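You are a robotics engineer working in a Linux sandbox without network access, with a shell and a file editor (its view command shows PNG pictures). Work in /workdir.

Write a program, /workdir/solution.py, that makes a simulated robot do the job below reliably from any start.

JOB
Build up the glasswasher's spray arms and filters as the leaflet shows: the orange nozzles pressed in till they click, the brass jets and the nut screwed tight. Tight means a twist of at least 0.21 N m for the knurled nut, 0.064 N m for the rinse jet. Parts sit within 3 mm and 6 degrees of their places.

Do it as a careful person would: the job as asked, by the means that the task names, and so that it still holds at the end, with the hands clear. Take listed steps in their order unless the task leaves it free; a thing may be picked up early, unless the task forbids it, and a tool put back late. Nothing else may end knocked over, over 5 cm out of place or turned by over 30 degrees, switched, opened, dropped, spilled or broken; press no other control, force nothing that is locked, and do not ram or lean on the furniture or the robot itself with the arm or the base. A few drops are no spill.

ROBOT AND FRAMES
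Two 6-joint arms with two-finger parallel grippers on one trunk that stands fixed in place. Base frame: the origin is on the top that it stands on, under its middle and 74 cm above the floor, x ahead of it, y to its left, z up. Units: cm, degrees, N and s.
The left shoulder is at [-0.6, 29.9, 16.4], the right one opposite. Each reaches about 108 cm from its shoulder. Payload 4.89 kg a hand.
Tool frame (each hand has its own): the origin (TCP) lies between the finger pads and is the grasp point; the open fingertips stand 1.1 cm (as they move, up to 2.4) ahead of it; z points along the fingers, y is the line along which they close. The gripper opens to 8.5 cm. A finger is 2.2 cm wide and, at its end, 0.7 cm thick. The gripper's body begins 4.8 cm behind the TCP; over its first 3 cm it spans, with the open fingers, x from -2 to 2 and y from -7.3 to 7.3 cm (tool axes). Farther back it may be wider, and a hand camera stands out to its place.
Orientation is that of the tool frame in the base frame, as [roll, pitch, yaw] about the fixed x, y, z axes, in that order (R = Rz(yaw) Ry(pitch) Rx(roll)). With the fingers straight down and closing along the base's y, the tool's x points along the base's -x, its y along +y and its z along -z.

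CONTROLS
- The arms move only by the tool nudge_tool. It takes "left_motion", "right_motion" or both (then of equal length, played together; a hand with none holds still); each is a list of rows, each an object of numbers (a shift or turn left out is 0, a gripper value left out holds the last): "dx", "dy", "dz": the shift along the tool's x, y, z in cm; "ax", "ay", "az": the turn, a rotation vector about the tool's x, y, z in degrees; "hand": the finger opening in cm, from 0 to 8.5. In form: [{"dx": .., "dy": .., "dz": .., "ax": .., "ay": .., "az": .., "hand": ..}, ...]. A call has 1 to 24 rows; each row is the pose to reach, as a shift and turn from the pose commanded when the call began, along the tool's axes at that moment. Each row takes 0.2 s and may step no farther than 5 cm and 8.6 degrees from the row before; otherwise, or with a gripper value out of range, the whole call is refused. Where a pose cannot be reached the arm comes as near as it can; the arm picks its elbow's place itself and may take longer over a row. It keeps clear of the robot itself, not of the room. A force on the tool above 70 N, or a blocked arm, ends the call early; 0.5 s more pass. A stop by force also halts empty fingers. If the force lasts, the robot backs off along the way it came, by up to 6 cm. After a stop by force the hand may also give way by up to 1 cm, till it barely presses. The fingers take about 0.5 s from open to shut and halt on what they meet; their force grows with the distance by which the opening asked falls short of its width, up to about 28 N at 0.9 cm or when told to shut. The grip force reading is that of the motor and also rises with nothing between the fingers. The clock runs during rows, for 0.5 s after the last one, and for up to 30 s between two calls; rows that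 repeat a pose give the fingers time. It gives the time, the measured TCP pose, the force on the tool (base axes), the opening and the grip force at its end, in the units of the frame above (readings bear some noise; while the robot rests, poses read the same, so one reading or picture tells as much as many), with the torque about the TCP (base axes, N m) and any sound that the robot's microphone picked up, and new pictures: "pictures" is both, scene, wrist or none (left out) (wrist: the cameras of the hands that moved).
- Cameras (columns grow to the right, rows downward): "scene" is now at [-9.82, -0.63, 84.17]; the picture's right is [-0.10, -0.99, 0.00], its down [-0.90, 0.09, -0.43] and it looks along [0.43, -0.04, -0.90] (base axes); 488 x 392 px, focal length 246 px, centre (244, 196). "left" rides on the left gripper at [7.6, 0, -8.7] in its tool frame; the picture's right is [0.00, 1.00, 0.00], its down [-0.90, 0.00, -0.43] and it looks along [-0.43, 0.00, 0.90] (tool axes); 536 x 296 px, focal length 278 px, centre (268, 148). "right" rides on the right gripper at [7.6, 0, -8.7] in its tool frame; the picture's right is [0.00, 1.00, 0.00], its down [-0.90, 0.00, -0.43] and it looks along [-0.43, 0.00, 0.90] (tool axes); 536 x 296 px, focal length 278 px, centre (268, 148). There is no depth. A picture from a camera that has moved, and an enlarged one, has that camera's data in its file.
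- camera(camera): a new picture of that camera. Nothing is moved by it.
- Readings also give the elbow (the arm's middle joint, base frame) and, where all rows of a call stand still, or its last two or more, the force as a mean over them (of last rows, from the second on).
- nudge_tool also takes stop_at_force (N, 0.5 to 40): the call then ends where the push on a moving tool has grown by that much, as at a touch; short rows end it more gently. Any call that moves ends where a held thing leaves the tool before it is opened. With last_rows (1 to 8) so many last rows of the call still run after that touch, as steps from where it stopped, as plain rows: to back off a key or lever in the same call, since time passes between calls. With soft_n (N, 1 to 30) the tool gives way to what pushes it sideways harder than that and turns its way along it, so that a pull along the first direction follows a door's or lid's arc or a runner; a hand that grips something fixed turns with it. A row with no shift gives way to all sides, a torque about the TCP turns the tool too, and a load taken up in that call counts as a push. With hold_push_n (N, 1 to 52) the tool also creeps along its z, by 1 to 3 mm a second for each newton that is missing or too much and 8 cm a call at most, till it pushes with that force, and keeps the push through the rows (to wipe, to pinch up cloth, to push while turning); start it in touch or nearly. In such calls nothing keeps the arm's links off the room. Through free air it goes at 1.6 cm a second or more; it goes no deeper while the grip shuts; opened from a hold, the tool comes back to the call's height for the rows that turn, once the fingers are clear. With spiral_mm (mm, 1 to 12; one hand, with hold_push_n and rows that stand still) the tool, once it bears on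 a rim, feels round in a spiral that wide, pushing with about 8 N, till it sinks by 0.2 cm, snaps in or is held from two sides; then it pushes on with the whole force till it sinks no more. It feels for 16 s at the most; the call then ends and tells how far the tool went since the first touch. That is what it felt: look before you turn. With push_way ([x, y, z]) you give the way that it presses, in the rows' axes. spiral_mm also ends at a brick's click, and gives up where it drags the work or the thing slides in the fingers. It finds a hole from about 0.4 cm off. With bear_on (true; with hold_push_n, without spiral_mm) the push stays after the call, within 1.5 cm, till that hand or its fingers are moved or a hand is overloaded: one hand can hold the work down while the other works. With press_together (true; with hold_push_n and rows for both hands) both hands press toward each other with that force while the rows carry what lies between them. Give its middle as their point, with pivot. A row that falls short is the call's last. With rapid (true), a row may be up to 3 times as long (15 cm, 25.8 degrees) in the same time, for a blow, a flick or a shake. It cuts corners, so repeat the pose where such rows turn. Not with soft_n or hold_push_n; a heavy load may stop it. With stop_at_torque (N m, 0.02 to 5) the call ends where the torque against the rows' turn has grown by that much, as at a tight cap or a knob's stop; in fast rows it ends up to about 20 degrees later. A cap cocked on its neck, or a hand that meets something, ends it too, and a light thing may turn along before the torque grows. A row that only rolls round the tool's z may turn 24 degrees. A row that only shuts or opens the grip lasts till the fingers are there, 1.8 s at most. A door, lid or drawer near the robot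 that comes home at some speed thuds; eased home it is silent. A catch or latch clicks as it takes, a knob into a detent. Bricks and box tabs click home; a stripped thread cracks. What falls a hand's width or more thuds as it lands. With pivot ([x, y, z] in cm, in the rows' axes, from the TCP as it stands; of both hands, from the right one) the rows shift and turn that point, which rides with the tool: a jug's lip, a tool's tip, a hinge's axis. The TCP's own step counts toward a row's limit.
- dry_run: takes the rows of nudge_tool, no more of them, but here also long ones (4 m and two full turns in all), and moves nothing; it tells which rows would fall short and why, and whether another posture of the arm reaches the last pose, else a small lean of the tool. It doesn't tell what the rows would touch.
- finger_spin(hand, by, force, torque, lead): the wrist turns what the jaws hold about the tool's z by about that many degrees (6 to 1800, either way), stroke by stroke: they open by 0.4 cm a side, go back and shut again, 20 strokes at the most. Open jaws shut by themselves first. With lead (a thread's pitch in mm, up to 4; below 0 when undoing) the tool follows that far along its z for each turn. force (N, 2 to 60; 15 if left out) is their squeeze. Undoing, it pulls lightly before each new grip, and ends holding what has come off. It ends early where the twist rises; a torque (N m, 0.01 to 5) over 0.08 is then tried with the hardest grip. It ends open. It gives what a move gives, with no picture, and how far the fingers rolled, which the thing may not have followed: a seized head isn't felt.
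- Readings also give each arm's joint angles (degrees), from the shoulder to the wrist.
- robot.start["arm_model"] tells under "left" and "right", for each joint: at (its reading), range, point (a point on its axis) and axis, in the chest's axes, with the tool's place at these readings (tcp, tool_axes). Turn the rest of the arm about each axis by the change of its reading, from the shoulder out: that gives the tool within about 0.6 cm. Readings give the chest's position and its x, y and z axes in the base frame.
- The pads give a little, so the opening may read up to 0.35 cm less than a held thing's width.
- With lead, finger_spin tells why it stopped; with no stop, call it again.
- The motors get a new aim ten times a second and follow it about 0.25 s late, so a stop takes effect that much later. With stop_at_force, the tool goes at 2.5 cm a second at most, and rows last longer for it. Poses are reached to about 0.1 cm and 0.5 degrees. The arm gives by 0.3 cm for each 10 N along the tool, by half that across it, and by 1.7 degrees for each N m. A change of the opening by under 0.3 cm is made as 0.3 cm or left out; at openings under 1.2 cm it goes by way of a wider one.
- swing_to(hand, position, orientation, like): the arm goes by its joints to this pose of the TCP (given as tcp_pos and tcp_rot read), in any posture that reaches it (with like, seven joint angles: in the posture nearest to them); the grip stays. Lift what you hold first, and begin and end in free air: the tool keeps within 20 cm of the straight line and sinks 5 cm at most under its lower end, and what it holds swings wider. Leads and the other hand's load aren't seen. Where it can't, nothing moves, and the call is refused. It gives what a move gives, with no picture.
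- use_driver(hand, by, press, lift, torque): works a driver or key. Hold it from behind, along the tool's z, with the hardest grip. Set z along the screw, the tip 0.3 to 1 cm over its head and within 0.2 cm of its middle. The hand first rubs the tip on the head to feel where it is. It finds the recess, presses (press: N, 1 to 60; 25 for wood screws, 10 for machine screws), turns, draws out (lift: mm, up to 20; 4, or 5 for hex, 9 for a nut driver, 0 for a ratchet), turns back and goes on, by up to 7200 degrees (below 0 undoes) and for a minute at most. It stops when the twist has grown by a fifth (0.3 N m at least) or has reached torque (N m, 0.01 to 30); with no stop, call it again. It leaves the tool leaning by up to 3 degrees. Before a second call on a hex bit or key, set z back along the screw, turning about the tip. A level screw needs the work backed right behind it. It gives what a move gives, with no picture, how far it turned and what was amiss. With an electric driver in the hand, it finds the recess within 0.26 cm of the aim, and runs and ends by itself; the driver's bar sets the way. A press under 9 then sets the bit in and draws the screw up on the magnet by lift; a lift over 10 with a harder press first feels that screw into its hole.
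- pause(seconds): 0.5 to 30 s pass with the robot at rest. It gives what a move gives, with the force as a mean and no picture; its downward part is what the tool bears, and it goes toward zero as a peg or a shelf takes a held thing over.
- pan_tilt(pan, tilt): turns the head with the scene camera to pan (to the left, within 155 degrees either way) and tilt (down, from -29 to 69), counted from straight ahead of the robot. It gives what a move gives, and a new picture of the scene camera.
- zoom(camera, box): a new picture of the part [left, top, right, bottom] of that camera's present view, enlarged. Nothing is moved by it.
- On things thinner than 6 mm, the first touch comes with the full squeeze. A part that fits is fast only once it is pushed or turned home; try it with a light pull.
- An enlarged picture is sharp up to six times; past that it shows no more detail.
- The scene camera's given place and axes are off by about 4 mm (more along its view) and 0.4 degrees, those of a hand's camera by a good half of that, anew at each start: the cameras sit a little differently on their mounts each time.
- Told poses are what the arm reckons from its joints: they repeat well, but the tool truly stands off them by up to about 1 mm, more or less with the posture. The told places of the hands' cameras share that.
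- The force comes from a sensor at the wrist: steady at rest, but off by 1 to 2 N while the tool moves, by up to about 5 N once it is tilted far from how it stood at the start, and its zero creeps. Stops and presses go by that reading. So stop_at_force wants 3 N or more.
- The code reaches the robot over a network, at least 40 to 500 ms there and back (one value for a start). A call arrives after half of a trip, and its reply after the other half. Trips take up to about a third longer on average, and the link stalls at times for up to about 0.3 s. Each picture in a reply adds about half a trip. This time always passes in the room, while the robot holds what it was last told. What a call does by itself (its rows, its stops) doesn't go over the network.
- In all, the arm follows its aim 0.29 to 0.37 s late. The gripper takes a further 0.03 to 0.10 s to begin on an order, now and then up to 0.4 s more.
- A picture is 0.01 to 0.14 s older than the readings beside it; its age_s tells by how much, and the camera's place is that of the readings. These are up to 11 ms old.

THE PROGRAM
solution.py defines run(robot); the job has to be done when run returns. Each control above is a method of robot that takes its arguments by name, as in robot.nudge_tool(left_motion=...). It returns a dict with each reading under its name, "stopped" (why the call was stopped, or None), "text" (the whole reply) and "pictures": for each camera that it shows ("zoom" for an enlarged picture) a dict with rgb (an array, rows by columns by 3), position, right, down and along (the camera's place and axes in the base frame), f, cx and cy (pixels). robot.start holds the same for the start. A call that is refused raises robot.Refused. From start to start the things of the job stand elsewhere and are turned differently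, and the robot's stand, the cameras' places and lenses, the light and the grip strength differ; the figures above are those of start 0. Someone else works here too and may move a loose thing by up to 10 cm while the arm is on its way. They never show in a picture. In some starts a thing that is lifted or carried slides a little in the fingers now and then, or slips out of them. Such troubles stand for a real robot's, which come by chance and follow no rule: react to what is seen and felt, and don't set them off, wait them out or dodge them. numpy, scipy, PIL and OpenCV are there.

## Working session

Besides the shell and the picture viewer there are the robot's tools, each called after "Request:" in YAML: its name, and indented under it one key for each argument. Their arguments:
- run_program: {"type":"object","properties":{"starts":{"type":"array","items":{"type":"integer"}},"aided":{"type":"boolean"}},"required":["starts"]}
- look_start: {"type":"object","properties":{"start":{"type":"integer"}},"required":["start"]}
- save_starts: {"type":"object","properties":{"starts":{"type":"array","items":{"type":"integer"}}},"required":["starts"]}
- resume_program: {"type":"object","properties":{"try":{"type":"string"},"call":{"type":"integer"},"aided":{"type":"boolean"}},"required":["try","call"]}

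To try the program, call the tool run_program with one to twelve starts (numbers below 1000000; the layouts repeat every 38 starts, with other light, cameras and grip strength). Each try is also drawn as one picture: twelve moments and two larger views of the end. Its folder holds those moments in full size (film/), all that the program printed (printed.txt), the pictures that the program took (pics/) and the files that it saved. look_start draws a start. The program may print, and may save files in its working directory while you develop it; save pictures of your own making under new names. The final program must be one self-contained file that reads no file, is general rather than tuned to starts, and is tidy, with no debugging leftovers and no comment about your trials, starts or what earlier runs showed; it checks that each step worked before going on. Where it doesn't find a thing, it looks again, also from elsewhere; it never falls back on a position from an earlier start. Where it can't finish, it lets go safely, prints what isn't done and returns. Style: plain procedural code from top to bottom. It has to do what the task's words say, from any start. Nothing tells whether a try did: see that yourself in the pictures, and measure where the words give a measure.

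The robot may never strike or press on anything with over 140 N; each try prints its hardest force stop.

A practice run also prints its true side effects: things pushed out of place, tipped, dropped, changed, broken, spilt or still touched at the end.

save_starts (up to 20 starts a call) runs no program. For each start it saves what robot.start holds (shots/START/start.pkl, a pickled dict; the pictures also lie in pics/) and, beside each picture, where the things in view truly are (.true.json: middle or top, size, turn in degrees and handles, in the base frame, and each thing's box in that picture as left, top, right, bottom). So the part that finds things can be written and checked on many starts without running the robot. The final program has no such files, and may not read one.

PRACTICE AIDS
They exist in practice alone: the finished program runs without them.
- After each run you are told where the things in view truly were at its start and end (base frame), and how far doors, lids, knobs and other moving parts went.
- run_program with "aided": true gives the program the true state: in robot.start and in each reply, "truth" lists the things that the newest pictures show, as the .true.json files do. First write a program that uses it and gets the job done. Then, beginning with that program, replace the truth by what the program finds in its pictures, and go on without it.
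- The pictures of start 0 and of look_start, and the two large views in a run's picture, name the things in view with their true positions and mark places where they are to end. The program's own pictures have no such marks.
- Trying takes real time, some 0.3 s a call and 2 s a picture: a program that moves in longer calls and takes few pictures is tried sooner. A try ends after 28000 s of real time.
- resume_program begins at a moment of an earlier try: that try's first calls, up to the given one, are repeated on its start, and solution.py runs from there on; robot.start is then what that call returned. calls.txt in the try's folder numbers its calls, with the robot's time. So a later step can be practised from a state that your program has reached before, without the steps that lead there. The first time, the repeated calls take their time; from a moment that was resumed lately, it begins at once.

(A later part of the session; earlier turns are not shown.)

```bash
cd /workdir; cat dev/p2_motion.py dev/p3_camera.py
```

```text
# ---------------------------------------------------------------- moving

class Setback(Exception):
    """A step did not go as planned and has to be tried afresh."""


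def note(reply):
    READ.update(reply)
    HEARD.extend(re.findall(r"heard:.*(snap|click)", reply.get("text", "")))
    return reply


def opening_now(hand):
    return float(np.clip(READ[hand + "_gripper_width"], 0, 8.5))


def grips_something(hand):
    return opening_now(hand) > ASKED[hand] + 0.5


def resync(hand):
    """Take the measured pose for the commanded one, after a call that left it unknown."""
    AIM[hand], AIM_WEIGHT[hand] = tool_now(hand), 1


def send(robot, hand, poses, opening=None, **options):
    """One call of the arm through these poses."""
    start, back = AIM[hand], inverse(AIM[hand])
    rows = [dict(zip(("dx", "dy", "dz", "ax", "ay", "az"), map(float, to_twist(back @ pose)))) for pose in poses]
    if opening is not None:
        ASKED[hand] = rows[0]["hand"] = float(np.clip(opening, 0, 8.5))
    reply = note(robot.nudge_tool(**{hand + "_motion": rows}, **options))
    AIM[hand] = poses[-1]
    if reply["stopped"] and "stop_at_force" in options:
        way = (poses[-1] - start)[:3, 3]
        AIM[hand] = shift(*way * ((tool_now(hand) - start)[:3, 3] @ way) / (way @ way + 1e-9)) @ start
    elif reply["stopped"] or "hold_push_n" in options:
        resync(hand)
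    trace(hand, poses, opening, options, reply)  #D
    if hand in HELD and not grips_something(hand):
        raise Setback("the %s slipped from the fingers" % PARTS[HELD[hand][0]])
    return reply


def line(start, end, step=4.0):
    twist = to_twist(inverse(start) @ end)
    count = int(max(length(twist[:3]) / step, length(twist[3:]) / 7.0)) + 1
    return [start @ from_twist(twist * (i + 1) / count) for i in range(count)]


def follow(robot, hand, poses):
    """Move through free air; the readings, averaged over moves, keep the commanded pose known."""
    poses = poses + poses[-1:]
    for first in range(0, len(poses), 22):
        reply = send(robot, hand, poses[first:first + 22])
        if reply["stopped"]:
            raise Setback("a move was stopped: %s" % reply["stopped"])
    error = to_twist(inverse(AIM[hand]) @ tool_now(hand))
    if length(error[:3]) > 0.25 or length(error[3:]) > 1:
        log("resync", hand, rd(error))  #D
        return resync(hand)
    AIM_WEIGHT[hand] = min(AIM_WEIGHT[hand] + 1, 6)
    AIM[hand] = AIM[hand] @ from_twist(error / AIM_WEIGHT[hand])


def slide(robot, hand, goal, step=4.0):
    follow(robot, hand, line(AIM[hand], goal, step))


def feel_toward(robot, hand, goal, force, step):
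    """Move slowly toward a pose; tells whether a push of that force ended the move."""
    poses = line(AIM[hand], goal, step) + [goal]
    return any(send(robot, hand, poses[first:first + 24], stop_at_force=force)["stopped"]
               for first in range(0, len(poses), 24))


def line_up(robot, hand, goal, tip):
    """Bring a point of the tool to where it is at the goal: the arm moves in steps of 1 mm, a lean does the rest."""
    for _ in range(3):
        actual = tool_now(hand)
        miss = (carry(goal, tip) - carry(actual, tip)) * (1, 1, 0)
        if length(miss) < 0.025:
            break
        lever = carry(actual, tip) - actual[:3, 3]
        lean = np.clip(np.degrees(np.cross(lever, miss) / (lever @ lever)), -1.2, 1.2)
        pose = from_twist(np.r_[0, 0, 0, lean]) @ AIM[hand]
        pose[:3, 3] = np.r_[np.clip(actual[:2, 3], goal[:2, 3] - 0.06, goal[:2, 3] + 0.06), goal[2, 3]]
        send(robot, hand, [pose] * 3)
    log("  line up", rd(miss[:2], 3))  #D


def joint_path(hand, start, end, fineness=1):
    count = int(np.abs(end - start).max() / 7.0) + 1
    while True:
        poses = [arm_frames(hand, q)[3] for q in np.linspace(start, end, count + 1)]
        worst = max(max(length(a[:3, 3] - b[:3, 3]) / 4.5,
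                        np.degrees(np.arccos(min(1, (np.sum(a[:3, :3] * b[:3, :3]) - 1) / 2))) / 7.8)
                    for a, b in zip(poses, poses[1:]))
        if worst <= 1:
            return np.linspace(start, end, count * fineness + 1)[1:]
        count = int(count * worst) + 1


def carried_balls(hand, opening):
    balls = hand_balls(opening)
    if hand in HELD:
        name, in_hand = HELD[hand]
        balls = np.r_[balls, moved_balls(in_hand, part_balls(WORLD[name]["kind"]))]
    return balls


def route(hand, goal):
    """Joint angles of way points to the goal, as low and direct as there is room for."""
    balls, pack = carried_balls(hand, opening_now(hand)), obstacles(hand, idle=joints_now(OTHER[hand]))
    ends = [joints_now(hand), goal]
    tools = [arm_frames(hand, q)[3] for q in ends]
    gaps = [clearance(hand, tool, balls, pack, q) for tool, q in zip(tools, ends)]

    def free(start, end):
        for q in RANDOM.permutation(joint_path(hand, start, end, 3)):
            tool = arm_frames(hand, q)[3]
            wanted = min(1.5, *(gap - 0.2 + 0.15 * length(tool[:3, 3] - near[:3, 3]) for gap, near in zip(gaps, tools)))
            if clearance(hand, tool, balls, pack, q) < wanted:
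                return False
        return True

    lowest = min(tool[2, 3] for tool in tools)
    for attempt in range(400):
        height = lowest + (3 * attempt if attempt < 9 else RANDOM.uniform(0, 32))
        stray = 0 if attempt < 9 else min(8.0, attempt / 10)
        ways = [shift(*RANDOM.normal(0, stray, 2), max(0, height - tool[2, 3])) @ tool for tool in tools]
        ways = [joints_for(hand, way) if length(way[:3, 3] - tool[:3, 3]) > 0.1 else q
                for way, tool, q in zip(ways, tools, ends)]
        if attempt >= 9 and attempt % 2:
            middle = shift(RANDOM.uniform(18, 42), RANDOM.uniform(-30, 30), max(height, 18))
            ways.insert(1, joints_for(hand, middle @ downward(RANDOM.uniform(-180, 180))))
        ways = ends[:1] + [q for q in ways if q is not None] + ends[1:]
        legs = [(a, b) for a, b in zip(ways, ways[1:]) if np.abs(a - b).max() > 0]
        if all(free(a, b) for a, b in legs):
            return legs
    raise Setback("no free way for the %s arm" % hand)


def swing(robot, hand, goal):
    """Go to these joint angles, at half the speed with a part in the fingers."""
    poses = [arm_frames(hand, q)[3] for a, b in route(hand, goal) for q in joint_path(hand, a, b, 1 + (hand in HELD))]
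    follow(robot, hand, line(AIM[hand], poses[0]) + poses[1:])
    if np.abs(joints_now(hand) - goal).max() > 8:
        raise Setback("the %s arm fell short" % hand)


def park(robot, hand):
    if np.abs(joints_now(hand) - PARKED).max() > 8:
        swing(robot, hand, PARKED)


def travel(robot, hand, goal):
    park(robot, OTHER[hand])
    q = joints_for(hand, goal)
    if q is None:
        raise Setback("a pose is out of reach")
    swing(robot, hand, q)


def set_fingers(robot, hand, opening):
    send(robot, hand, [AIM[hand]] * 2, opening)


# ---------------------------------------------------------------- taking pictures

def as_view(picture, camera):
    pose = shift(*picture["position"])
    pose[:3, :3] = np.column_stack([picture["right"], picture["down"], picture["along"]])
    return dict(rgb=np.asarray(picture["rgb"], "f4"), told=pose, camera=camera, f=picture["f"],
                centre=np.array([picture["cx"], picture["cy"]]) - 0.5)


def eye_pose(view):
    return view["told"] @ LENS.get(view["camera"], np.eye(4))


def project(view, points):
    seen = carry(inverse(eye_pose(view)), points)
    return view["centre"] + view["f"] * seen[..., :2] / np.maximum(seen[..., 2:], 0.1)


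def at_height(view, pixels, height):
    """Where the rays through these pixels meet a level plane."""
    eye = eye_pose(view)
    flat = (np.asarray(pixels, float) - view["centre"]) / view["f"]
    rays = flat @ eye[:3, :2].T + eye[:3, 2]
    return eye[:3, 3] + rays * (height - eye[2, 3]) / np.minimum(rays[..., 2:], -1e-3)


def enlarge(robot, camera, box_):
    picture = robot.zoom(camera=camera, box=[float(v) for v in box_])["pictures"]["zoom"]
    return as_view(picture, camera)


def close_up(robot, hand, point, radius):
    """A hand camera's picture of all within a radius of a point."""
    whole = FIRST[hand]
    seen = carry(inverse(tool_now(hand) @ CAMERA @ LENS.get(hand, np.eye(4))), point)
    size = np.array(whole["rgb"].shape[1::-1])
    half = size / 2 * np.clip(2 * whole["f"] * radius / seen[2] / size[1], 1 / 6, 1)
    middle = np.clip(size / 2 + whole["f"] * seen[:2] / seen[2], half, size - half)
    view = enlarge(robot, hand, np.r_[middle - half, middle + half])
    view["blockers"] = placed(finger_solids(opening_now(hand)), tool_now(hand))
    return view


def overview(robot):
    """The table from the head, pieced together from enlarged pictures, with both arms out of the way."""
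    for hand in SIDE:
        park(robot, hand)
    whole = as_view(note(robot.pan_tilt(pan=0, tilt=66))["pictures"]["scene"], "scene")
    size = np.array(whole["rgb"].shape[1::-1])
    corners = project(whole, [(x, y, 0) for x in TABLE[0] for y in TABLE[1]])
    low, high = np.maximum(corners.min(0), 0).astype(int), np.minimum(corners.max(0), size).astype(int)
    tile = size // 6
    centre = (whole["centre"] + 0.5 - low) * 6 - 0.5
    columns, rows = np.meshgrid(*(np.arange(n, dtype="f4") for n in (high - low) * 6))
    total, weights = np.zeros(rows.shape + (3,), "f4"), np.full(rows.shape, 1e-6, "f4")
    counts = np.ceil((high - low) / (tile - 3)).astype(int)
    for left in np.linspace(low[0], high[0] - tile[0], counts[0]).astype(int):
        for top in np.linspace(low[1], high[1] - tile[1], counts[1]).astype(int):
            piece = enlarge(robot, "scene", (left, top, left + tile[0], top + tile[1]))
            small = whole["rgb"][top:top + tile[1], left:left + tile[0]]
            ratios = (small + 1) / (cv2.resize(piece["rgb"], tuple(tile), interpolation=cv2.INTER_AREA) + 1)
            scale = piece["f"] / whole["f"] / 6
            u, v = ((grid - c) * scale + own for grid, c, own in zip((columns, rows), centre, piece["centre"]))
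            weight = np.clip(np.minimum(np.minimum(u, size[0] - 1 - u), np.minimum(v, size[1] - 1 - v)), 0, 20)
            shown = cv2.remap(piece["rgb"], u.astype("f4"), v.astype("f4"), cv2.INTER_LINEAR)
            total += shown * np.median(ratios, (0, 1)) * weight[..., None]
            weights += weight
    return dict(whole, rgb=total / weights[..., None], f=whole["f"] * 6, centre=centre, whole=whole,
                blockers=[solid for hand in SIDE for solid in upper_arm(hand, PARKED)])


def looking_at(point, yaw, tilt, distance):
    """The tool's pose that has a point in the middle of its camera's picture."""
    return shift(*point) @ downward(yaw, tilt) @ shift(*-carry(CAMERA, (0, 0, distance)))


def unrest(name):
    """A chance cost that grows with each setback, so that the next try goes another way."""
    return RANDOM.uniform(0, min(2.0, TRIES.get(name, 0) / 2))


def viewpoints(hand, point, name=None, distance=19.0):
    """Two free poses from which the hand's camera sees a point from well apart, as (cost, poses)."""
    balls, pack = carried_balls(hand, opening_now(hand)), obstacles(hand)
    sight = obstacles(hand, without=[name])
    options = []
    for tilt, extra in ((0, 0), (0, 6), (-20, 3), (20, 3), (35, 6)):
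        for yaw in range(0, 360, 20):
            tool = looking_at(point, yaw, tilt, distance + extra)
            if clearance(hand, tool, balls, pack) < 1.0:
                continue
            eye, q = (tool @ CAMERA)[:3, 3], joints_for(hand, tool)
            ray = np.linspace(point + (0, 0, 0.8), eye, 20)[2:]
            hidden = min(distances(ray, sight).min(), distances(ray, packed(upper_arm(hand, q))).min()) < 0.8
            cost = abs(tilt) / 20 + extra / 6 + abs(q[5]) / 120 + 4 * hidden + 2 * unrest(name)
            options.append((cost, tool, eye - point))
    pairs = [(a[0] + b[0] + max(0, 36 - angle(a[2], b[2])) / 4, [a[1], b[1]])
             for i, a in enumerate(options) for b in options[:i] if angle(a[2], b[2]) > 15]
    return min(pairs, key=lambda pair: pair[0], default=(99, []))


def look_round(robot, point, radius, distance, name=None, favoured=None):
    """Move the better placed hand to two sides of a point, and give a close picture at each."""
    options = {hand: viewpoints(hand, point, name, distance) for hand in SIDE if hand not in HELD}
    hand = min(options, key=lambda either: options[either][0] + 3 * (either != favoured))
    for tool in options[hand][1]:
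        travel(robot, hand, tool)
        yield close_up(robot, hand, point, radius)
```

```bash
cd /workdir; cat dev/p4_vision.py
```

```text
# ---------------------------------------------------------------- fitting shapes to pictures

def outline(core, radius):
    """Points round a sweep's core, each with its outward direction."""
    count = 3 if radius < 0.3 else 6 if radius < 1.3 else 9
    if core.any():
        count = 2 if radius < 0.5 else 4
    points, outward = [], []
    for quarter in range(4):
        angles = (quarter + (np.arange(count) + 0.5) / count) * np.pi / 2
        corner = core * np.sign([np.cos(angles[0]), np.sin(angles[0])])
        points += [corner] * count
        outward += [(np.cos(a), np.sin(a)) for a in angles]
        following = corner * ((-1, 1), (1, -1))[quarter % 2]
        span = length(following - corner)
        along = 0 if span == 0 else int(2.5 * np.sqrt(span)) + 1
        points += [corner + (following - corner) * (i + 0.5) / along for i in range(along)]
        outward += [(np.cos((quarter + 1) * np.pi / 2), np.sin((quarter + 1) * np.pi / 2))] * along
    return np.array(points), np.array(outward)


def sweep_edges(profile, core, pose, eye):
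    """Points, tangents, outward directions and outline flags of the edges that face an eye."""
    eye = carry(inverse(pose), eye)
    base, out = outline(core, profile[1:-1, 0].max())
    steps = np.diff(profile, axis=0)
    slopes = np.c_[steps[:, 1], -steps[:, 0]] / length(steps)[:, None]
    rims = np.dstack([base + profile[:, :1, None] * out, np.repeat(profile[:, 1:], len(out), 1)])
    normals = np.dstack([slopes[:, :1, None] * out, np.repeat(slopes[:, 1:], len(out), 1)])
    facing = ((eye - rims[:-1]) * normals).sum(2)
    before, after = facing[:-1] > 0, facing[1:] > 0
    convex = (steps[:-1, 0] * steps[1:, 1] - steps[:-1, 1] * steps[1:, 0] > 0)[:, None]
    shown = np.where(convex, before | after, before & after)
    tangents = np.broadcast_to(np.c_[-out[:, 1], out[:, 0], np.zeros(len(out))], rims[1:-1].shape)
    edges = [(rims[1:-1][shown], tangents[shown], (normals[:-1] + normals[1:])[shown], (before != after)[shown])]
    for band in range(1, len(steps) - 1):
        if slopes[band, 0] > 0.5 and length(steps[band]) > 0.3:
            for k in np.flatnonzero(facing[band] * np.roll(facing[band], 1) < 0):
                share = facing[band, k] / (facing[band, k] - facing[band, k - 1])
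                ends = rims[band:band + 2, k] * (1 - share) + rims[band:band + 2, k - 1] * share
                count = int(5 * np.sqrt(length(steps[band])))
                edges.append((ends[0] + (ends[1] - ends[0]) * (np.arange(count)[:, None] + 0.5) / count,
                              np.tile(ends[1] - ends[0], (count, 1)), np.tile(normals[band, k], (count, 1)),
                              np.ones(count, bool)))
    points, tangents, outward, flags = (np.concatenate(column) for column in zip(*edges))
    return carry(pose, points), tangents @ pose[:3, :3].T, outward @ pose[:3, :3].T, flags


def seen_edges(view, kind, pose, blockers=(), anywhere=False):
    """A shape's unhidden edge points in its own frame, their pixels, their normals there and outline flags."""
    shape = SHAPES[kind]
    camera = inverse(pose) @ eye_pose(view)
    points, tangents, outward, flags = (np.concatenate(column) for column in zip(
        *(sweep_edges(*one, camera[:3, 3]) for one in shape["sweeps"])))
    rays = camera[:3, 3] - points
    rays /= length(rays)[:, None]
    reach = np.arange(40) * (0.1 + 0.007 * np.arange(40)) + 0.2
    pack = packed(shape["solids"] + placed(list(blockers), inverse(pose)))
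    depth = distances((points + reach[:, None, None] * rays).reshape(-1, 3), pack).reshape(len(reach), -1).min(0)
    across = np.cross(tangents, rays)
    across = (across * np.sign((across * outward).sum(1))[:, None]) @ camera[:3, :2]
    pixels = project(view, carry(pose, points))
    inside = ((pixels > 3) & (pixels < np.array(view["rgb"].shape[1::-1]) - 4)).all(1)
    shown = (depth > -0.05) & (inside | anywhere) & (length(across) > 1e-3)
    return points[shown], pixels[shown], across[shown] / length(across[shown])[:, None], flags[shown]


def smoothed(view, blur):
    cache = view.setdefault("cache", {})
    if blur not in cache:
        cache[blur] = cv2.GaussianBlur(view["rgb"], (0, 0), blur)
    return cache[blur]


def ramp(values, low, high):
    return np.clip((values - low) / (high - low), 0, 1)


HUES = {"wash nozzle": (10, 29), "rinse jet": (33, 56), "thrust washer": (-14, 7), "fine sieve": (100, 155),
        "board": (200, 232)}


def tint(kind, rgb):
    """A measure that is higher on this kind of thing than round it."""
    if kind in HUES:
        hue, saturation, _ = np.moveaxis(cv2.cvtColor(rgb + 3, cv2.COLOR_RGB2HSV), -1, 0)
        low, high = HUES[kind]
        off = np.abs((hue - (low + high) / 2 + 180) % 360 - 180) - (high - low) / 2
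        return ramp(off, 5, -1) * ramp(saturation, 0.3, 0.55)
    if kind in ("spacer sleeve", "knurled nut"):
        return -np.log(rgb.max(-1) + 10)
    return np.log(rgb[..., 0] + 10) * (kind not in ("overflow pipe", "filter cup", "leaflet"))


def edge_table(view, kind, pixels, normals, flags, step, half=20):
    """For each edge point, how much each place along its normal looks like that edge."""
    image = smoothed(view, 0.7 * step)
    offsets = np.arange(-half - 1, half + 2) * step
    profiles = 0
    for aside in (-1.5, 0, 1.5):
        grid = pixels[:, None] + offsets[:, None] * normals[:, None] + aside * step * normals[:, None, ::-1] * (-1, 1)
        profiles = profiles + cv2.remap(image, grid.astype("f4"), None, cv2.INTER_LINEAR,
                                        borderMode=cv2.BORDER_REPLICATE) / 3
    level = ndimage.uniform_filter1d(profiles.mean(2), 9, axis=1)[:, 1:-1] + 30
    contrast = length(profiles[:, 2:] - profiles[:, :-2]) / level
    table = contrast / (contrast + 0.15)
    shade = tint(kind, profiles)
    fall = shade[:, :-2] - shade[:, 2:]
    table += 0.5 * flags[:, None] * fall / (np.abs(fall) + 0.2)
    return table - ndimage.uniform_filter1d(table, 15, axis=1) * 0.7, contrast


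def edge_slopes(view, pose, points, normals):
    """Pixels by which edges move along their normals for a twist of the thing, and for one of the camera."""
    own = inverse(eye_pose(view)) @ pose
    seen = carry(own, points)
    pull = view["f"] / seen[:, 2:] * np.c_[normals, -(normals * seen[:, :2]).sum(1) / seen[:, 2]]
    turned = pull @ own[:3, :3]
    return (np.c_[turned, np.radians(np.cross(points, turned))], -np.c_[pull, np.radians(np.cross(seen, pull))])


def nearest_peaks(table, contrast, within):
    """Offsets of the edges nearest to the model's, and how far each is to be trusted."""
    half = table.shape[1] // 2
    peaks = (contrast >= np.roll(contrast, 1, 1)) & (contrast > np.roll(contrast, -1, 1))
    worth = np.where(peaks, table, 0) * np.exp(-0.5 * ((np.arange(2 * half + 1) - half) / within) ** 2)
    best, rows = worth[:, 1:-1].argmax(1) + 1, np.arange(len(table))
    a, b, c = (contrast[rows, best + i] for i in (-1, 0, 1))
    offsets = best - half + np.clip(0.5 * (a - c) / np.minimum(a - 2 * b + c, -1e-6), -0.5, 0.5)
    return offsets, np.clip(worth[rows, best], 0, 0.3) / 0.3


def edge_data(view, kind, pose, step, blockers):
    points, pixels, normals, flags = seen_edges(view, kind, pose, list(blockers) + view.get("blockers", []))
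    if len(points) < 8:
        return None
    table, contrast = edge_table(view, kind, pixels, normals, flags, step)
    return (table, contrast, np.where(flags, 1.0, 0.6), *(s / step for s in edge_slopes(view, pose, points, normals)))


def pixel_scale(view, pose):
    return view["f"] / max(1.0, carry(inverse(eye_pose(view)), pose[:3, 3])[2])


def fit(views, kind, pose, spread, reach, blockers=(), stray=0.0):
    """The pose that best explains the views' edges, the least share of edges found in a view, and their weight.

    spread is how far each part of the twist is expected to be off, reach how far the edges may be, in cm.
    """
    spread, start = np.array(spread, float) + 1e-6, pose
    pose = pose @ from_twist(RANDOM.normal(0, spread * stray))
    for share in (1.0, 0.5, 0.25) if reach else ():
        data = [edge_data(view, kind, pose, max(1, round(pixel_scale(view, pose) * reach * share / 14)), blockers)
                for view in views]
        if not any(data):
            break
        table, _, weights, slopes, _ = (np.concatenate(column) for column in zip(*filter(None, data)))
        so_far, rows = to_twist(inverse(start) @ pose), np.arange(len(table))
        mean, scatter = np.zeros(6), np.diag((spread * share) ** 2)
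        for blur in (3, 2.5, 2, 1.5, 1.2, 1, 0.7, 0.7):
            twists = np.r_[[mean], RANDOM.multivariate_normal(mean, scatter, 250, method="eigh")]
            places = np.clip(np.rint(twists @ slopes.T).astype(int) + 20, 0, 40)
            scores = ndimage.gaussian_filter1d(table, blur, axis=1)[rows, places] @ weights / weights.sum()
            best = twists[np.argsort(0.002 * (((twists + so_far) / spread) ** 2).sum(1) - scores)[:25]]
            mean, scatter = best.mean(0), 0.75 * np.cov(best.T) + 0.25 * scatter
        pose = pose @ from_twist(mean)
    for within in (3.0, 2.0, 1.5, 1.5):
        data = [edge_data(view, kind, pose, 1 + (pixel_scale(view, pose) > 70), blockers) for view in views]
        if not any(data):
            break
        table, contrast, weights, slopes, _ = (np.concatenate(column) for column in zip(*filter(None, data)))
        offsets, trust = nearest_peaks(table, contrast, within)
        weighted = slopes.T * weights * trust / 10
        pose = pose @ from_twist(np.linalg.solve(weighted @ slopes + np.diag(spread ** -2),
                                                 weighted @ offsets - to_twist(inverse(start) @ pose) / spread ** 2))
    found = [(nearest_peaks(one[0], one[1], 1.5)[1] @ one[2], one[2].sum()) if one else (0, 1) for one in data]
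    return pose, min(seen / due for seen, due in found), sum(seen - 0.45 * due for seen, due in found)


def best_fit(views, kind, pose, spread, reach, blockers=()):
    """The best of several fits from different beginnings, as (pose, match)."""
    fits = [fit(views, kind, pose, np.array(spread) / 3, reach / 4, blockers)]
    for attempt in range(12):
        fits.append(fit(views, kind, pose, spread, reach / (1 + attempt % 2), blockers, min(1.0, attempt // 2 / 2)))
        best = max(fits, key=lambda one: one[2])
        if attempt >= 2 and best[1] > 0.82:
            break
    keepfit(views, kind, pose, spread, reach, blockers, best)  #D
    return best[:2]


def calibrate(views, things):
    """Correct the cameras' told poses, and the poses of things, till all views agree."""
    cameras = sorted({view["camera"] for view in views})
    spread = np.concatenate([spread for _, spread in things] + [[0.25] * 3 + [0.25] * 3] * len(cameras)) + 1e-6
    so_far = np.zeros(len(spread))
    for step, within in ((3, 6), (3, 4), (2, 4), (2, 3), (1, 3), (1, 2), (1, 1.5), (1, 1.5)):
        matrix, vector = np.diag(spread ** -2), -so_far / spread ** 2
        for view in views:
            for i, (thing, _) in enumerate(things):
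                data = edge_data(view, thing["kind"], thing["pose"], step, ())
                if data:
                    offsets, trust = nearest_peaks(data[0], data[1], within)
                    slopes = np.zeros((len(offsets), len(spread)))
                    j = len(things) + cameras.index(view["camera"])
                    slopes[:, 6 * i:6 * i + 6], slopes[:, 6 * j:6 * j + 6] = data[3:]
                    weighted = slopes.T * data[2] * trust / 10
                    matrix, vector = matrix + weighted @ slopes, vector + weighted @ offsets
        change = np.linalg.solve(matrix, vector)
        so_far += change
        twists = [from_twist(twist) for twist in change.reshape(-1, 6)]
        for (thing, _), twist in zip(things, twists):
            thing["pose"] = thing["pose"] @ twist
        for camera, twist in zip(cameras, twists[len(things):]):
            LENS[camera] = LENS.get(camera, np.eye(4)) @ twist
```

```bash
cd /workdir; cat dev/p5_find.py
```

```text
# ---------------------------------------------------------------- finding things

PARTS = {kind: kind for kind in ("overflow pipe", "filter cup", "fine sieve", "bearing ring", "wash arm",
                                 "spacer sleeve", "rinse arm", "thrust washer", "knurled nut")}
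PARTS.update({"wash nozzle %d" % (i + 1): "wash nozzle" for i in range(6)})
PARTS.update({"rinse jet %d" % (i + 1): "rinse jet" for i in range(4)})
TWO_SIDED = ("overflow pipe", "bearing ring", "spacer sleeve", "thrust washer")
ARMS = ("wash arm", "rinse arm")
RINGS = ("bearing ring", "spacer sleeve", "thrust washer", "knurled nut")


def middle_of(kind):
    shape = SHAPES[kind]
    return np.array([0, 0, (shape["low"] + shape["high"]) / 2 if "low" in shape else HUB_TOP])


def size_of(kind):
    shape = SHAPES[kind]
    return np.hypot(shape["radius"], (shape["high"] - shape["low"]) / 2) if "tubes" in shape else 12.3


def solids_of(names):
    return [solid for name in names for solid in placed(SHAPES[WORLD[name]["kind"]]["solids"], WORLD[name]["pose"])]


def place_of(thing):
    return carry(thing["pose"], middle_of(thing["kind"]))


def lean_of(pose):
    return angle(pose[:3, 2], np.array([0, 0, 1.0]))


def floor_at(points):
    """The height of the table, the board or the plate under points."""
    points = np.asarray(points, float)
    heights = np.zeros(points.shape[:-1])
    for name, half, top in (("board", (14, 36), BOARD_TOP), ("plate", (9, 14), PLATE_TOP)):
        if name in WORLD:
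            over = (np.abs(carry(inverse(WORLD[name]["pose"]), points)[..., :2]) < half).all(-1)
            heights = np.where(over, WORLD[name]["pose"][2, 3] + top, heights)
    return heights


def resting(kind, yaw, lean):
    """A part's pose at rest on the plane z = 0, with its middle over the origin."""
    pose = turn("z", yaw) @ turn("y", lean) @ shift(*-middle_of(kind))
    if "tubes" not in SHAPES[kind]:
        return shift(z=middle_of(kind)[2]) @ pose
    corners = [(x, 0, z) for outer, _, low, high in SHAPES[kind]["tubes"] for z in (low, high) for x in (-outer, outer)]
    return shift(z=-carry(pose, corners)[:, 2].min()) @ pose


def settled(kind, pose):
    """A pose made exact where the part plainly rests flat; a part that is alike at both ends points up."""
    if kind not in PARTS.values():
        return pose
    middle = carry(pose, middle_of(kind))
    if kind in TWO_SIDED and pose[2, 2] < 0:
        pose = pose @ shift(z=SHAPES[kind]["high"]) @ turn("x", 180)
    for lean in (0, 90, 180):
        yaw = heading(pose[:3, 2] if lean == 90 else pose[:3, 0])
        flat = shift(*middle[:2], floor_at(middle)) @ resting(kind, yaw, lean)
        if abs(lean_of(pose) - lean) < 5 and length(carry(flat, middle_of(kind)) - middle) < 0.4:
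            return flat
    return pose


def on_the_level(pose, sideways, yaw):
    """The spread of a twist that keeps a thing's height and lean."""
    return np.r_[sideways * np.sqrt(1.0001 - pose[2, :3] ** 2), yaw * np.abs(pose[2, :3])]


def ways_to_rest(kind, toppled):
    """The headings and leans in which a part is looked for."""
    if "tubes" not in SHAPES[kind]:
        return [(yaw, 0) for yaw in np.arange(0, 360 if kind == "plate" else 180, 2.5)]
    lying = [(yaw, 109 if kind == "fine sieve" else 90) for yaw in range(0, 360, 18)]
    if kind in ("wash nozzle", "rinse jet"):
        return [(0, 0), (0, 180)] + lying + [(yaw, 40) for yaw in range(0, 360, 30)] * (kind == "rinse jet")
    leaning = [(yaw, lean) for lean in (20, 42) for yaw in range(0, 360, 45)] * (kind != "overflow pipe")
    return [(0, 0)] + leaning + (lying + [(0, 180)]) * toppled


def ways_to_lean(kind):
    """Headings and leans that cover the ways in which a part may lean on something."""
    if "holes" in SHAPES[kind]:
        return [(yaw, lean) for lean in range(3, 45, 6) for yaw in range(0, 360, 4)]
    step = min(25, 45 / size_of(kind))
    return [(yaw, lean) for lean in np.arange(0, 91 if kind in TWO_SIDED else 181, step)
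            for yaw in np.arange(0, 360, step / (np.sin(np.radians(lean)) + 0.01))]


def rescaled(view, factor):
    rgb = cv2.resize(smoothed(view, max(0.3, 0.4 / factor)), None, fx=factor, fy=factor)
    return dict(view, rgb=rgb, f=view["f"] * factor, centre=(view["centre"] + 0.5) * factor - 0.5, cache={})


def direction_maps(view, kind, border):
    """How much each pixel looks like an inner edge, or like the outline, for 16 directions of its normal."""
    image = smoothed(view, 0.8)
    level = cv2.blur(image.mean(2), (7, 7)) + 30
    shade = cv2.GaussianBlur(tint(kind, image).astype("f4"), (0, 0), 0.6)
    slopes, rises = ([cv2.Sobel(one, -1, *order) / 4 for order in ((1, 0), (0, 1))] for one in (image, shade))
    maps = np.zeros((32, *np.add(level.shape, 2 * border)), "f2")
    inside = maps[:, border:-border, border:-border]
    for i in range(8):
        c, s = float(np.cos(i * np.pi / 8)), float(np.sin(i * np.pi / 8))
        across, along = (length(a * slopes[0] + b * slopes[1]) / level for a, b in ((c, s), (-s, c)))
        inner = cv2.GaussianBlur(across / (across + 0.15) - 0.7 * along / (along + 0.15), (0, 0), 0.8)
        rise = c * rises[0] + s * rises[1]
        rise = cv2.GaussianBlur(0.5 * rise / (np.abs(rise) + 0.2), (0, 0), 0.8)
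        inside[i] = inside[i + 8] = 0.6 * inner
        inside[i + 16], inside[i + 24] = inner - rise, inner + rise
    return maps


def likely_pixels(view, kind, scale):
    """Where the middle of this kind of thing may be, by colour or by darkness."""
    image = smoothed(view, 0.8)
    if kind in HUES:
        return cv2.GaussianBlur(tint(kind, image), (0, 0), 0.6 * scale) > 0.15
    square = np.ones((int(6 * scale),) * 2, "u1")
    if kind == "bearing ring":
        ratio = (cv2.morphologyEx(image.min(2), cv2.MORPH_OPEN, square) + 5) / (image.min(2) + 5)
        return cv2.GaussianBlur(ratio, (0, 0), scale) < 0.93
    ratio = (image.max(2) + 5) / (cv2.morphologyEx(image.max(2), cv2.MORPH_CLOSE, square) + 5)
    if kind == "overflow pipe":
        return ratio > 0
    return cv2.GaussianBlur(ratio, (0, 0), (0.3 if "arm" in kind else 0.8) * scale) < 0.8


def in_sight(view, points):
    """Which points lie on the table with nothing big, and no part that is in its place, before them."""
    big = ROOM[1:] + view.get("blockers", []) + solids_of({"leaflet"} & set(WORLD))
    big += placed([TRAY], WORLD["board"]["pose"]) + [upper_arm(hand, PARKED)[2] for hand in SIDE]
    rays = eye_pose(view)[:3, 3] - points
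    low, high = np.transpose(TABLE)
    shown = ((points[:, :2] > low) & (points[:, :2] < high)).all(1)
    for solids, depth, reaches in ((big, 0.9, np.arange(11) ** 1.7), (solids_of(SEATED), 0, range(16))):
        for reach in reaches if solids else ():
            shown &= distances(points + np.minimum(1, reach / length(rays))[:, None] * rays, packed(solids)) > -depth
    return shown


def changes(view, earlier):
    """The points of the table at which two pictures from the head differ."""
    points = np.mgrid[slice(*TABLE[0], 0.5), slice(*TABLE[1], 0.5), 0:1].reshape(3, -1).T
    points[:, 2] = floor_at(points) + 0.8
    now, then = (cv2.remap(smoothed(one, 3), project(one, points)[None].astype("f4"), None, cv2.INTER_LINEAR)[0]
                 for one in (view, earlier))
    ratios = np.log((now + 15) / (then + 15))
    return points[length(ratios - np.median(ratios, 0)) > 0.25]


def credit(view, kind, points):
    """How far a match at each point is believed: less where none is expected, least where one was refuted."""
    factors = np.ones(len(points))
    if "expected" in view:
        factors[view["expected"].query(points[:, :2])[0] > 0.8] = 0.85
    for point in [point for other, point in REFUTED if other == kind]:
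        factors[length((points - point)[:, :2]) < 1.5] *= 0 if view["camera"] == "scene" else 0.9
    return factors


def steadiness(kind, pose):
    """Less than one for a ring on its rim: it hardly stays so, and many shadows look like it."""
    return 0.78 if kind in RINGS and abs(lean_of(pose) - 90) < 30 else 1.0


def elbow_room(kind, pose, others):
    """Less than one for a loose part that would reach into the plate or into one of these parts."""
    balls = moved_balls(pose, part_balls(kind))
    return 1 - 0.5 * ramp(-distances(balls[:, :3], packed(solids_of(["plate", *others]))).min(), 0.2, 0.6)


def candidates(view, kind, ways, count, near=None):
    """The poses at which a kind's edges match a picture best; near is (point, radius) to search only there."""
    reference = np.array([33.0, 0, 0]) if near is None else near[0]
    scale = 14 if kind in ("wash nozzle", "rinse jet") else 10 if "tubes" in SHAPES[kind] else 6
    view = rescaled(view, scale / pixel_scale(view, shift(*reference)))
    rows, columns = np.nonzero(likely_pixels(view, kind, scale)[::2, ::2])
    pixels = np.c_[columns, rows] * 2
    rise = middle_of(kind)[2] - SHAPES[kind].get("low", 0)
    floors = floor_at(at_height(view, pixels, BOARD_TOP + rise))
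    if reference[2] - size_of(kind) > floor_at(reference) + 0.3:
        floors[:] = reference[2] - rise
    points = at_height(view, pixels, floors[:, None] + rise)
    allowed = np.ones(len(points), bool) if near is None else length((points - near[0])[:, :2]) < near[1]
    allowed[allowed] = in_sight(view, points[allowed])
    pixels, points, floors = pixels[allowed], points[allowed], floors[allowed]
    factors = credit(view, kind, points)
    maps = direction_maps(view, kind, 120)
    cell_size = length(eye_pose(view)[:3, 3] - reference) / (6 if scale > 6 else 3)
    cells = np.rint((points - reference)[:, :2] / cell_size) @ (1, 100)
    found = []
    for cell in np.unique(cells):
        own = np.flatnonzero(cells == cell)
        centre = points[own].mean(0)
        for yaw, lean in ways:
            rest = resting(kind, yaw, lean)
            lift = carry(rest, middle_of(kind))[2]
            pose = shift(*centre[:2], floors[own].mean()) @ rest
            _, edge, normals, flags = seen_edges(dict(view, blockers=[]), kind, pose, anywhere=True)
            few = slice(None, None, len(edge) // 70 + 1)
            offsets = np.rint(edge - project(view, carry(pose, middle_of(kind))))[few].astype(int).clip(-119, 119) + 120
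            layers = np.rint(np.arctan2(normals[:, 1], normals[:, 0]) * 8 / np.pi).astype(int) % 16 + 16 * flags
            scores = maps[layers[few], pixels[own, 1:] + offsets[:, 1], pixels[own, :1] + offsets[:, 0]]
            scores = scores.mean(1, "f4") * factors[own] * steadiness(kind, pose)
            for _ in range(3):
                best = own[scores.argmax()]
                spot = at_height(view, pixels[best], floors[best] + lift)
                found.append((scores.max(), shift(*spot[:2], floors[best]) @ rest))
                scores[length(pixels[own] - pixels[best]) < scale] = -1
    chosen = []
    for score, pose in sorted(found, key=lambda pair: -pair[0]):
        same = [other for other in chosen
                if length((carry(pose, middle_of(kind)) - carry(other, middle_of(kind)))[:2]) < 1]
        if score > 0.05 and len(chosen) < count and len(same) < (3 if near is None else 6) and all(
                angle(pose[:3, 2], other[:3, 2]) > 30 for other in same):
            chosen.append(pose)
    return chosen


def freedom(kind, sideways, upward, lean):
    """The spread of a part's twist: turned parts have no turn of their own."""
    if "tubes" in SHAPES[kind]:
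        return [sideways, sideways, max(sideways, upward), lean, lean, 0]
    return [sideways, sideways, upward, lean / 3, lean / 5, 2 * sideways + 0.5]


def find_board(view):
    rows, columns = np.nonzero(cv2.GaussianBlur(tint("board", smoothed(view, 2)), (0, 0), 2)[::3, ::3] > 0.3)
    points = at_height(view, np.c_[columns, rows] * 3, BOARD_TOP)[:, :2]
    blue = np.histogram2d(*points.T, bins=(np.arange(0, 71), np.arange(-60, 61)))[0] > 3
    covered = ndimage.uniform_filter(blue.astype(float), (28, 72), mode="constant")
    if covered.max() < 0.25:
        raise Setback("the parts board is not to be seen")
    middle = np.argwhere(covered > covered.max() - 0.005).mean(0) - (0, 60)
    (x, y), _, yaw = cv2.minAreaRect(points[(np.abs(points - middle) < (17, 39)).all(1)].astype("f4"))
    pose = fit([view], "board", shift(x, y) @ turn("z", (yaw + 45) % 90 - 45), [1, 1, 0.3, 0, 0, 1], 2)[0]
    pose[2, 3] = 0
    WORLD["board"] = dict(kind="board", pose=pose)


def find_leaflet(view):
    pose = WORLD["board"]["pose"] @ shift(26)
    for offsets, reach in (([(x, y) for x in (-4, 0, 4) for y in range(-15, 16, 3)], 3),
                           ([(x, 0) for x in np.arange(-3, 3.1, 0.5)], 0.7)):
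        fits = [fit([view, view["whole"]], "leaflet", pose @ shift(*offset), [reach / 2] * 2 + [0, 0, 0, 2], reach)
                for offset in offsets]
        pose = max(fits, key=lambda one: one[2])[0]
    WORLD["leaflet"] = dict(kind="leaflet", pose=pose)


def find_plate(view):
    guesses = candidates(view, "plate", ways_to_rest("plate", False), 3, (WORLD["board"]["pose"][:3, 3], 24))
    found = sightings(view, "plate", guesses)
    if not found or found[0][0] < 0.4:
        raise Setback("the sump plate is not to be seen")
    pose = found[0][1]
    WORLD["plate"] = dict(kind="plate", pose=shift(*pose[:2, 3], BOARD_TOP) @ turn("z", heading(pose[:3, 0])))


def sightings(view, kind, guesses):
    """Guessed poses fitted to the picture, as (match, pose), the best first."""
    fits = [fit([view], kind, pose, freedom(kind, 0.2, 0.2, 6), 0.5) for pose in guesses]
    return sorted(((match, settled(kind, pose)) for pose, match, _ in fits), key=lambda pair: -pair[0])


def in_line(view, place, others):
    """Whether a place is seen in the same direction as one of the others."""
    ray = eye_pose(view)[:3, 3] - place
    return any(length(np.cross(ray, other - place)) < 1.1 * length(ray) for other in others)


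def assign(view, wanted, near=None):
    """Find the wanted parts in a picture, none of them where a known part is, and note them."""
    taken = [place_of(thing) for name, thing in WORLD.items() if name not in wanted and name in PARTS]
    spots, best = [], {}
    for kind in sorted({PARTS[name] for name in wanted}):
        names = [name for name in PARTS if PARTS[name] == kind]
        guesses = candidates(view, kind, ways_to_rest(kind, any(map(TRIES.get, names))), 14 + 2 * len(names), near)
        guesses += [WORLD[name]["pose"] for name in names if name in wanted and name in WORLD]
        for match, pose in sightings(view, kind, guesses):
            place = carry(pose, middle_of(kind))
            match *= elbow_room(kind, pose, SEATED)
            match *= (match > 0.68) * credit(view, kind, place[None])[0] * steadiness(kind, pose)
            if match and not in_line(view, place, taken):
                if not any(length((place - spot)[:2]) < 1.3 for spot in spots):
                    spots.append(place)
                best.setdefault((kind, np.argmin([length((place - spot)[:2]) for spot in spots])), (match, pose))
    matches = np.array([[best.get((PARTS[name], i), (0,))[0] for i in range(len(spots))] for name in wanted])
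    for name in wanted:
        WORLD.pop(name, None)
    for row, column in zip(*linear_sum_assignment(matches ** 3, maximize=True)):
        if matches[row, column]:
            WORLD[wanted[row]] = dict(kind=PARTS[wanted[row]], pose=best[PARTS[wanted[row]], column][1])
            WORLD[wanted[row]]["match"] = matches[row, column]  #D


def lowered(view, name, pose):
    """A part's pose moved along the line of sight to the lowest place where it is in view and has room."""
    middle, pack = carry(pose, middle_of(PARTS[name])), packed(solids_of(set(WORLD) - {name}) + ROOM[:1])
    ray = eye_pose(view)[:3, 3] - middle
    steps = ray / ray[2] * (np.arange(0.4, 20, 0.1)[:, None] - middle[2])
    balls = moved_balls(pose, part_balls(PARTS[name]))
    gaps = distances((balls[:, :3] + steps[:, None]).reshape(-1, 3), pack).reshape(len(steps), -1) - balls[:, 3] / 1.5
    return shift(*steps[np.argmax((gaps.min(1) > -0.15) & in_sight(view, middle + steps))]) @ pose


def hunches(view, name):
    """Poses in which a part may be leaning on other things or lying on top of them, the likeliest first."""
    kind, found, chosen = PARTS[name], [], []
    known = [place_of(thing) for thing in WORLD.values() if thing["kind"] == kind]
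    for near in (None, (carry(WORLD["plate"]["pose"], (0, 0, 9.5)), 16)):
        for _, pose in sightings(view, kind, candidates(view, kind, ways_to_lean(kind), 24, near)):
            pose, match, _ = fit([view], kind, lowered(view, name, pose), freedom(kind, 0.2, 0.2, 10), 0.5)
            place = carry(pose, middle_of(kind))
            if match > 0.6 and not in_line(view, place, known):
                found.append((match * credit(view, kind, place[None])[0], place, pose))
    for _, place, pose in sorted(found, key=lambda one: -one[0]):
        if all(length(place - carry(other, middle_of(kind))) > 1.2 for other in chosen):
            chosen.append(pose)
    return chosen


def neighbours(name, point, within=10):
    """The solids of the other things near a point."""
    skipped = [name, "leaflet"] + [held for held, _ in HELD.values()]
    solids = solids_of(other for other in WORLD if other not in skipped) + ROOM[4:6]
    return [solid for solid in solids if distances(point[None], packed([solid]))[0] < within]


def measure(views, name):
    """A part's pose from close pictures, and the share of its edges that the worse of them shows."""
    thing = WORLD[name]
    kind, place = thing["kind"], place_of(thing)
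    blockers = [solid for solid in neighbours(name, place) if solid[1][0] > 2 or solid[1][2] > 1.5]
    ways = ways_to_rest(kind, True)
    guesses = [thing["pose"]] + [pose for view in views for pose in candidates(view, kind, ways, 4, (place, 1.3))]
    fits = []
    for _ in range(3):
        for reach in (0.9, 0.5):
            fits += [fit(views, kind, guess, freedom(kind, 0.4 * reach, 0.5 * reach, 9 * reach), reach, blockers)
                     for guess in guesses]
            best = [pose for pose, _, _ in sorted(fits, key=lambda one: -one[2])[:3]]
            guesses = best + [pose @ shift(z=height) @ turn("x", 180) for pose in best
                              for height in {SHAPES[kind]["high"], 2 * middle_of(kind)[2]}]
        pose, match, _ = fit(views, kind, best[0], freedom(kind, 0.1, 0.1, 3), 0.25, blockers)
        if match > 0.75:
            break
        middle = shift(*carry(pose, middle_of(kind))) @ turn("z", RANDOM.uniform(0, 360))
        guesses = [middle @ turn("z", yaw) @ turn("y", lean) @ shift(*-middle_of(kind)) for yaw, lean in ways]
        if kind in ARMS:
            guesses = [thing["pose"] @ from_twist(RANDOM.normal(0, (1, 0.3, 1, 10, 4, 1))) for _ in range(20)]
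    return settled(kind, pose), match
```

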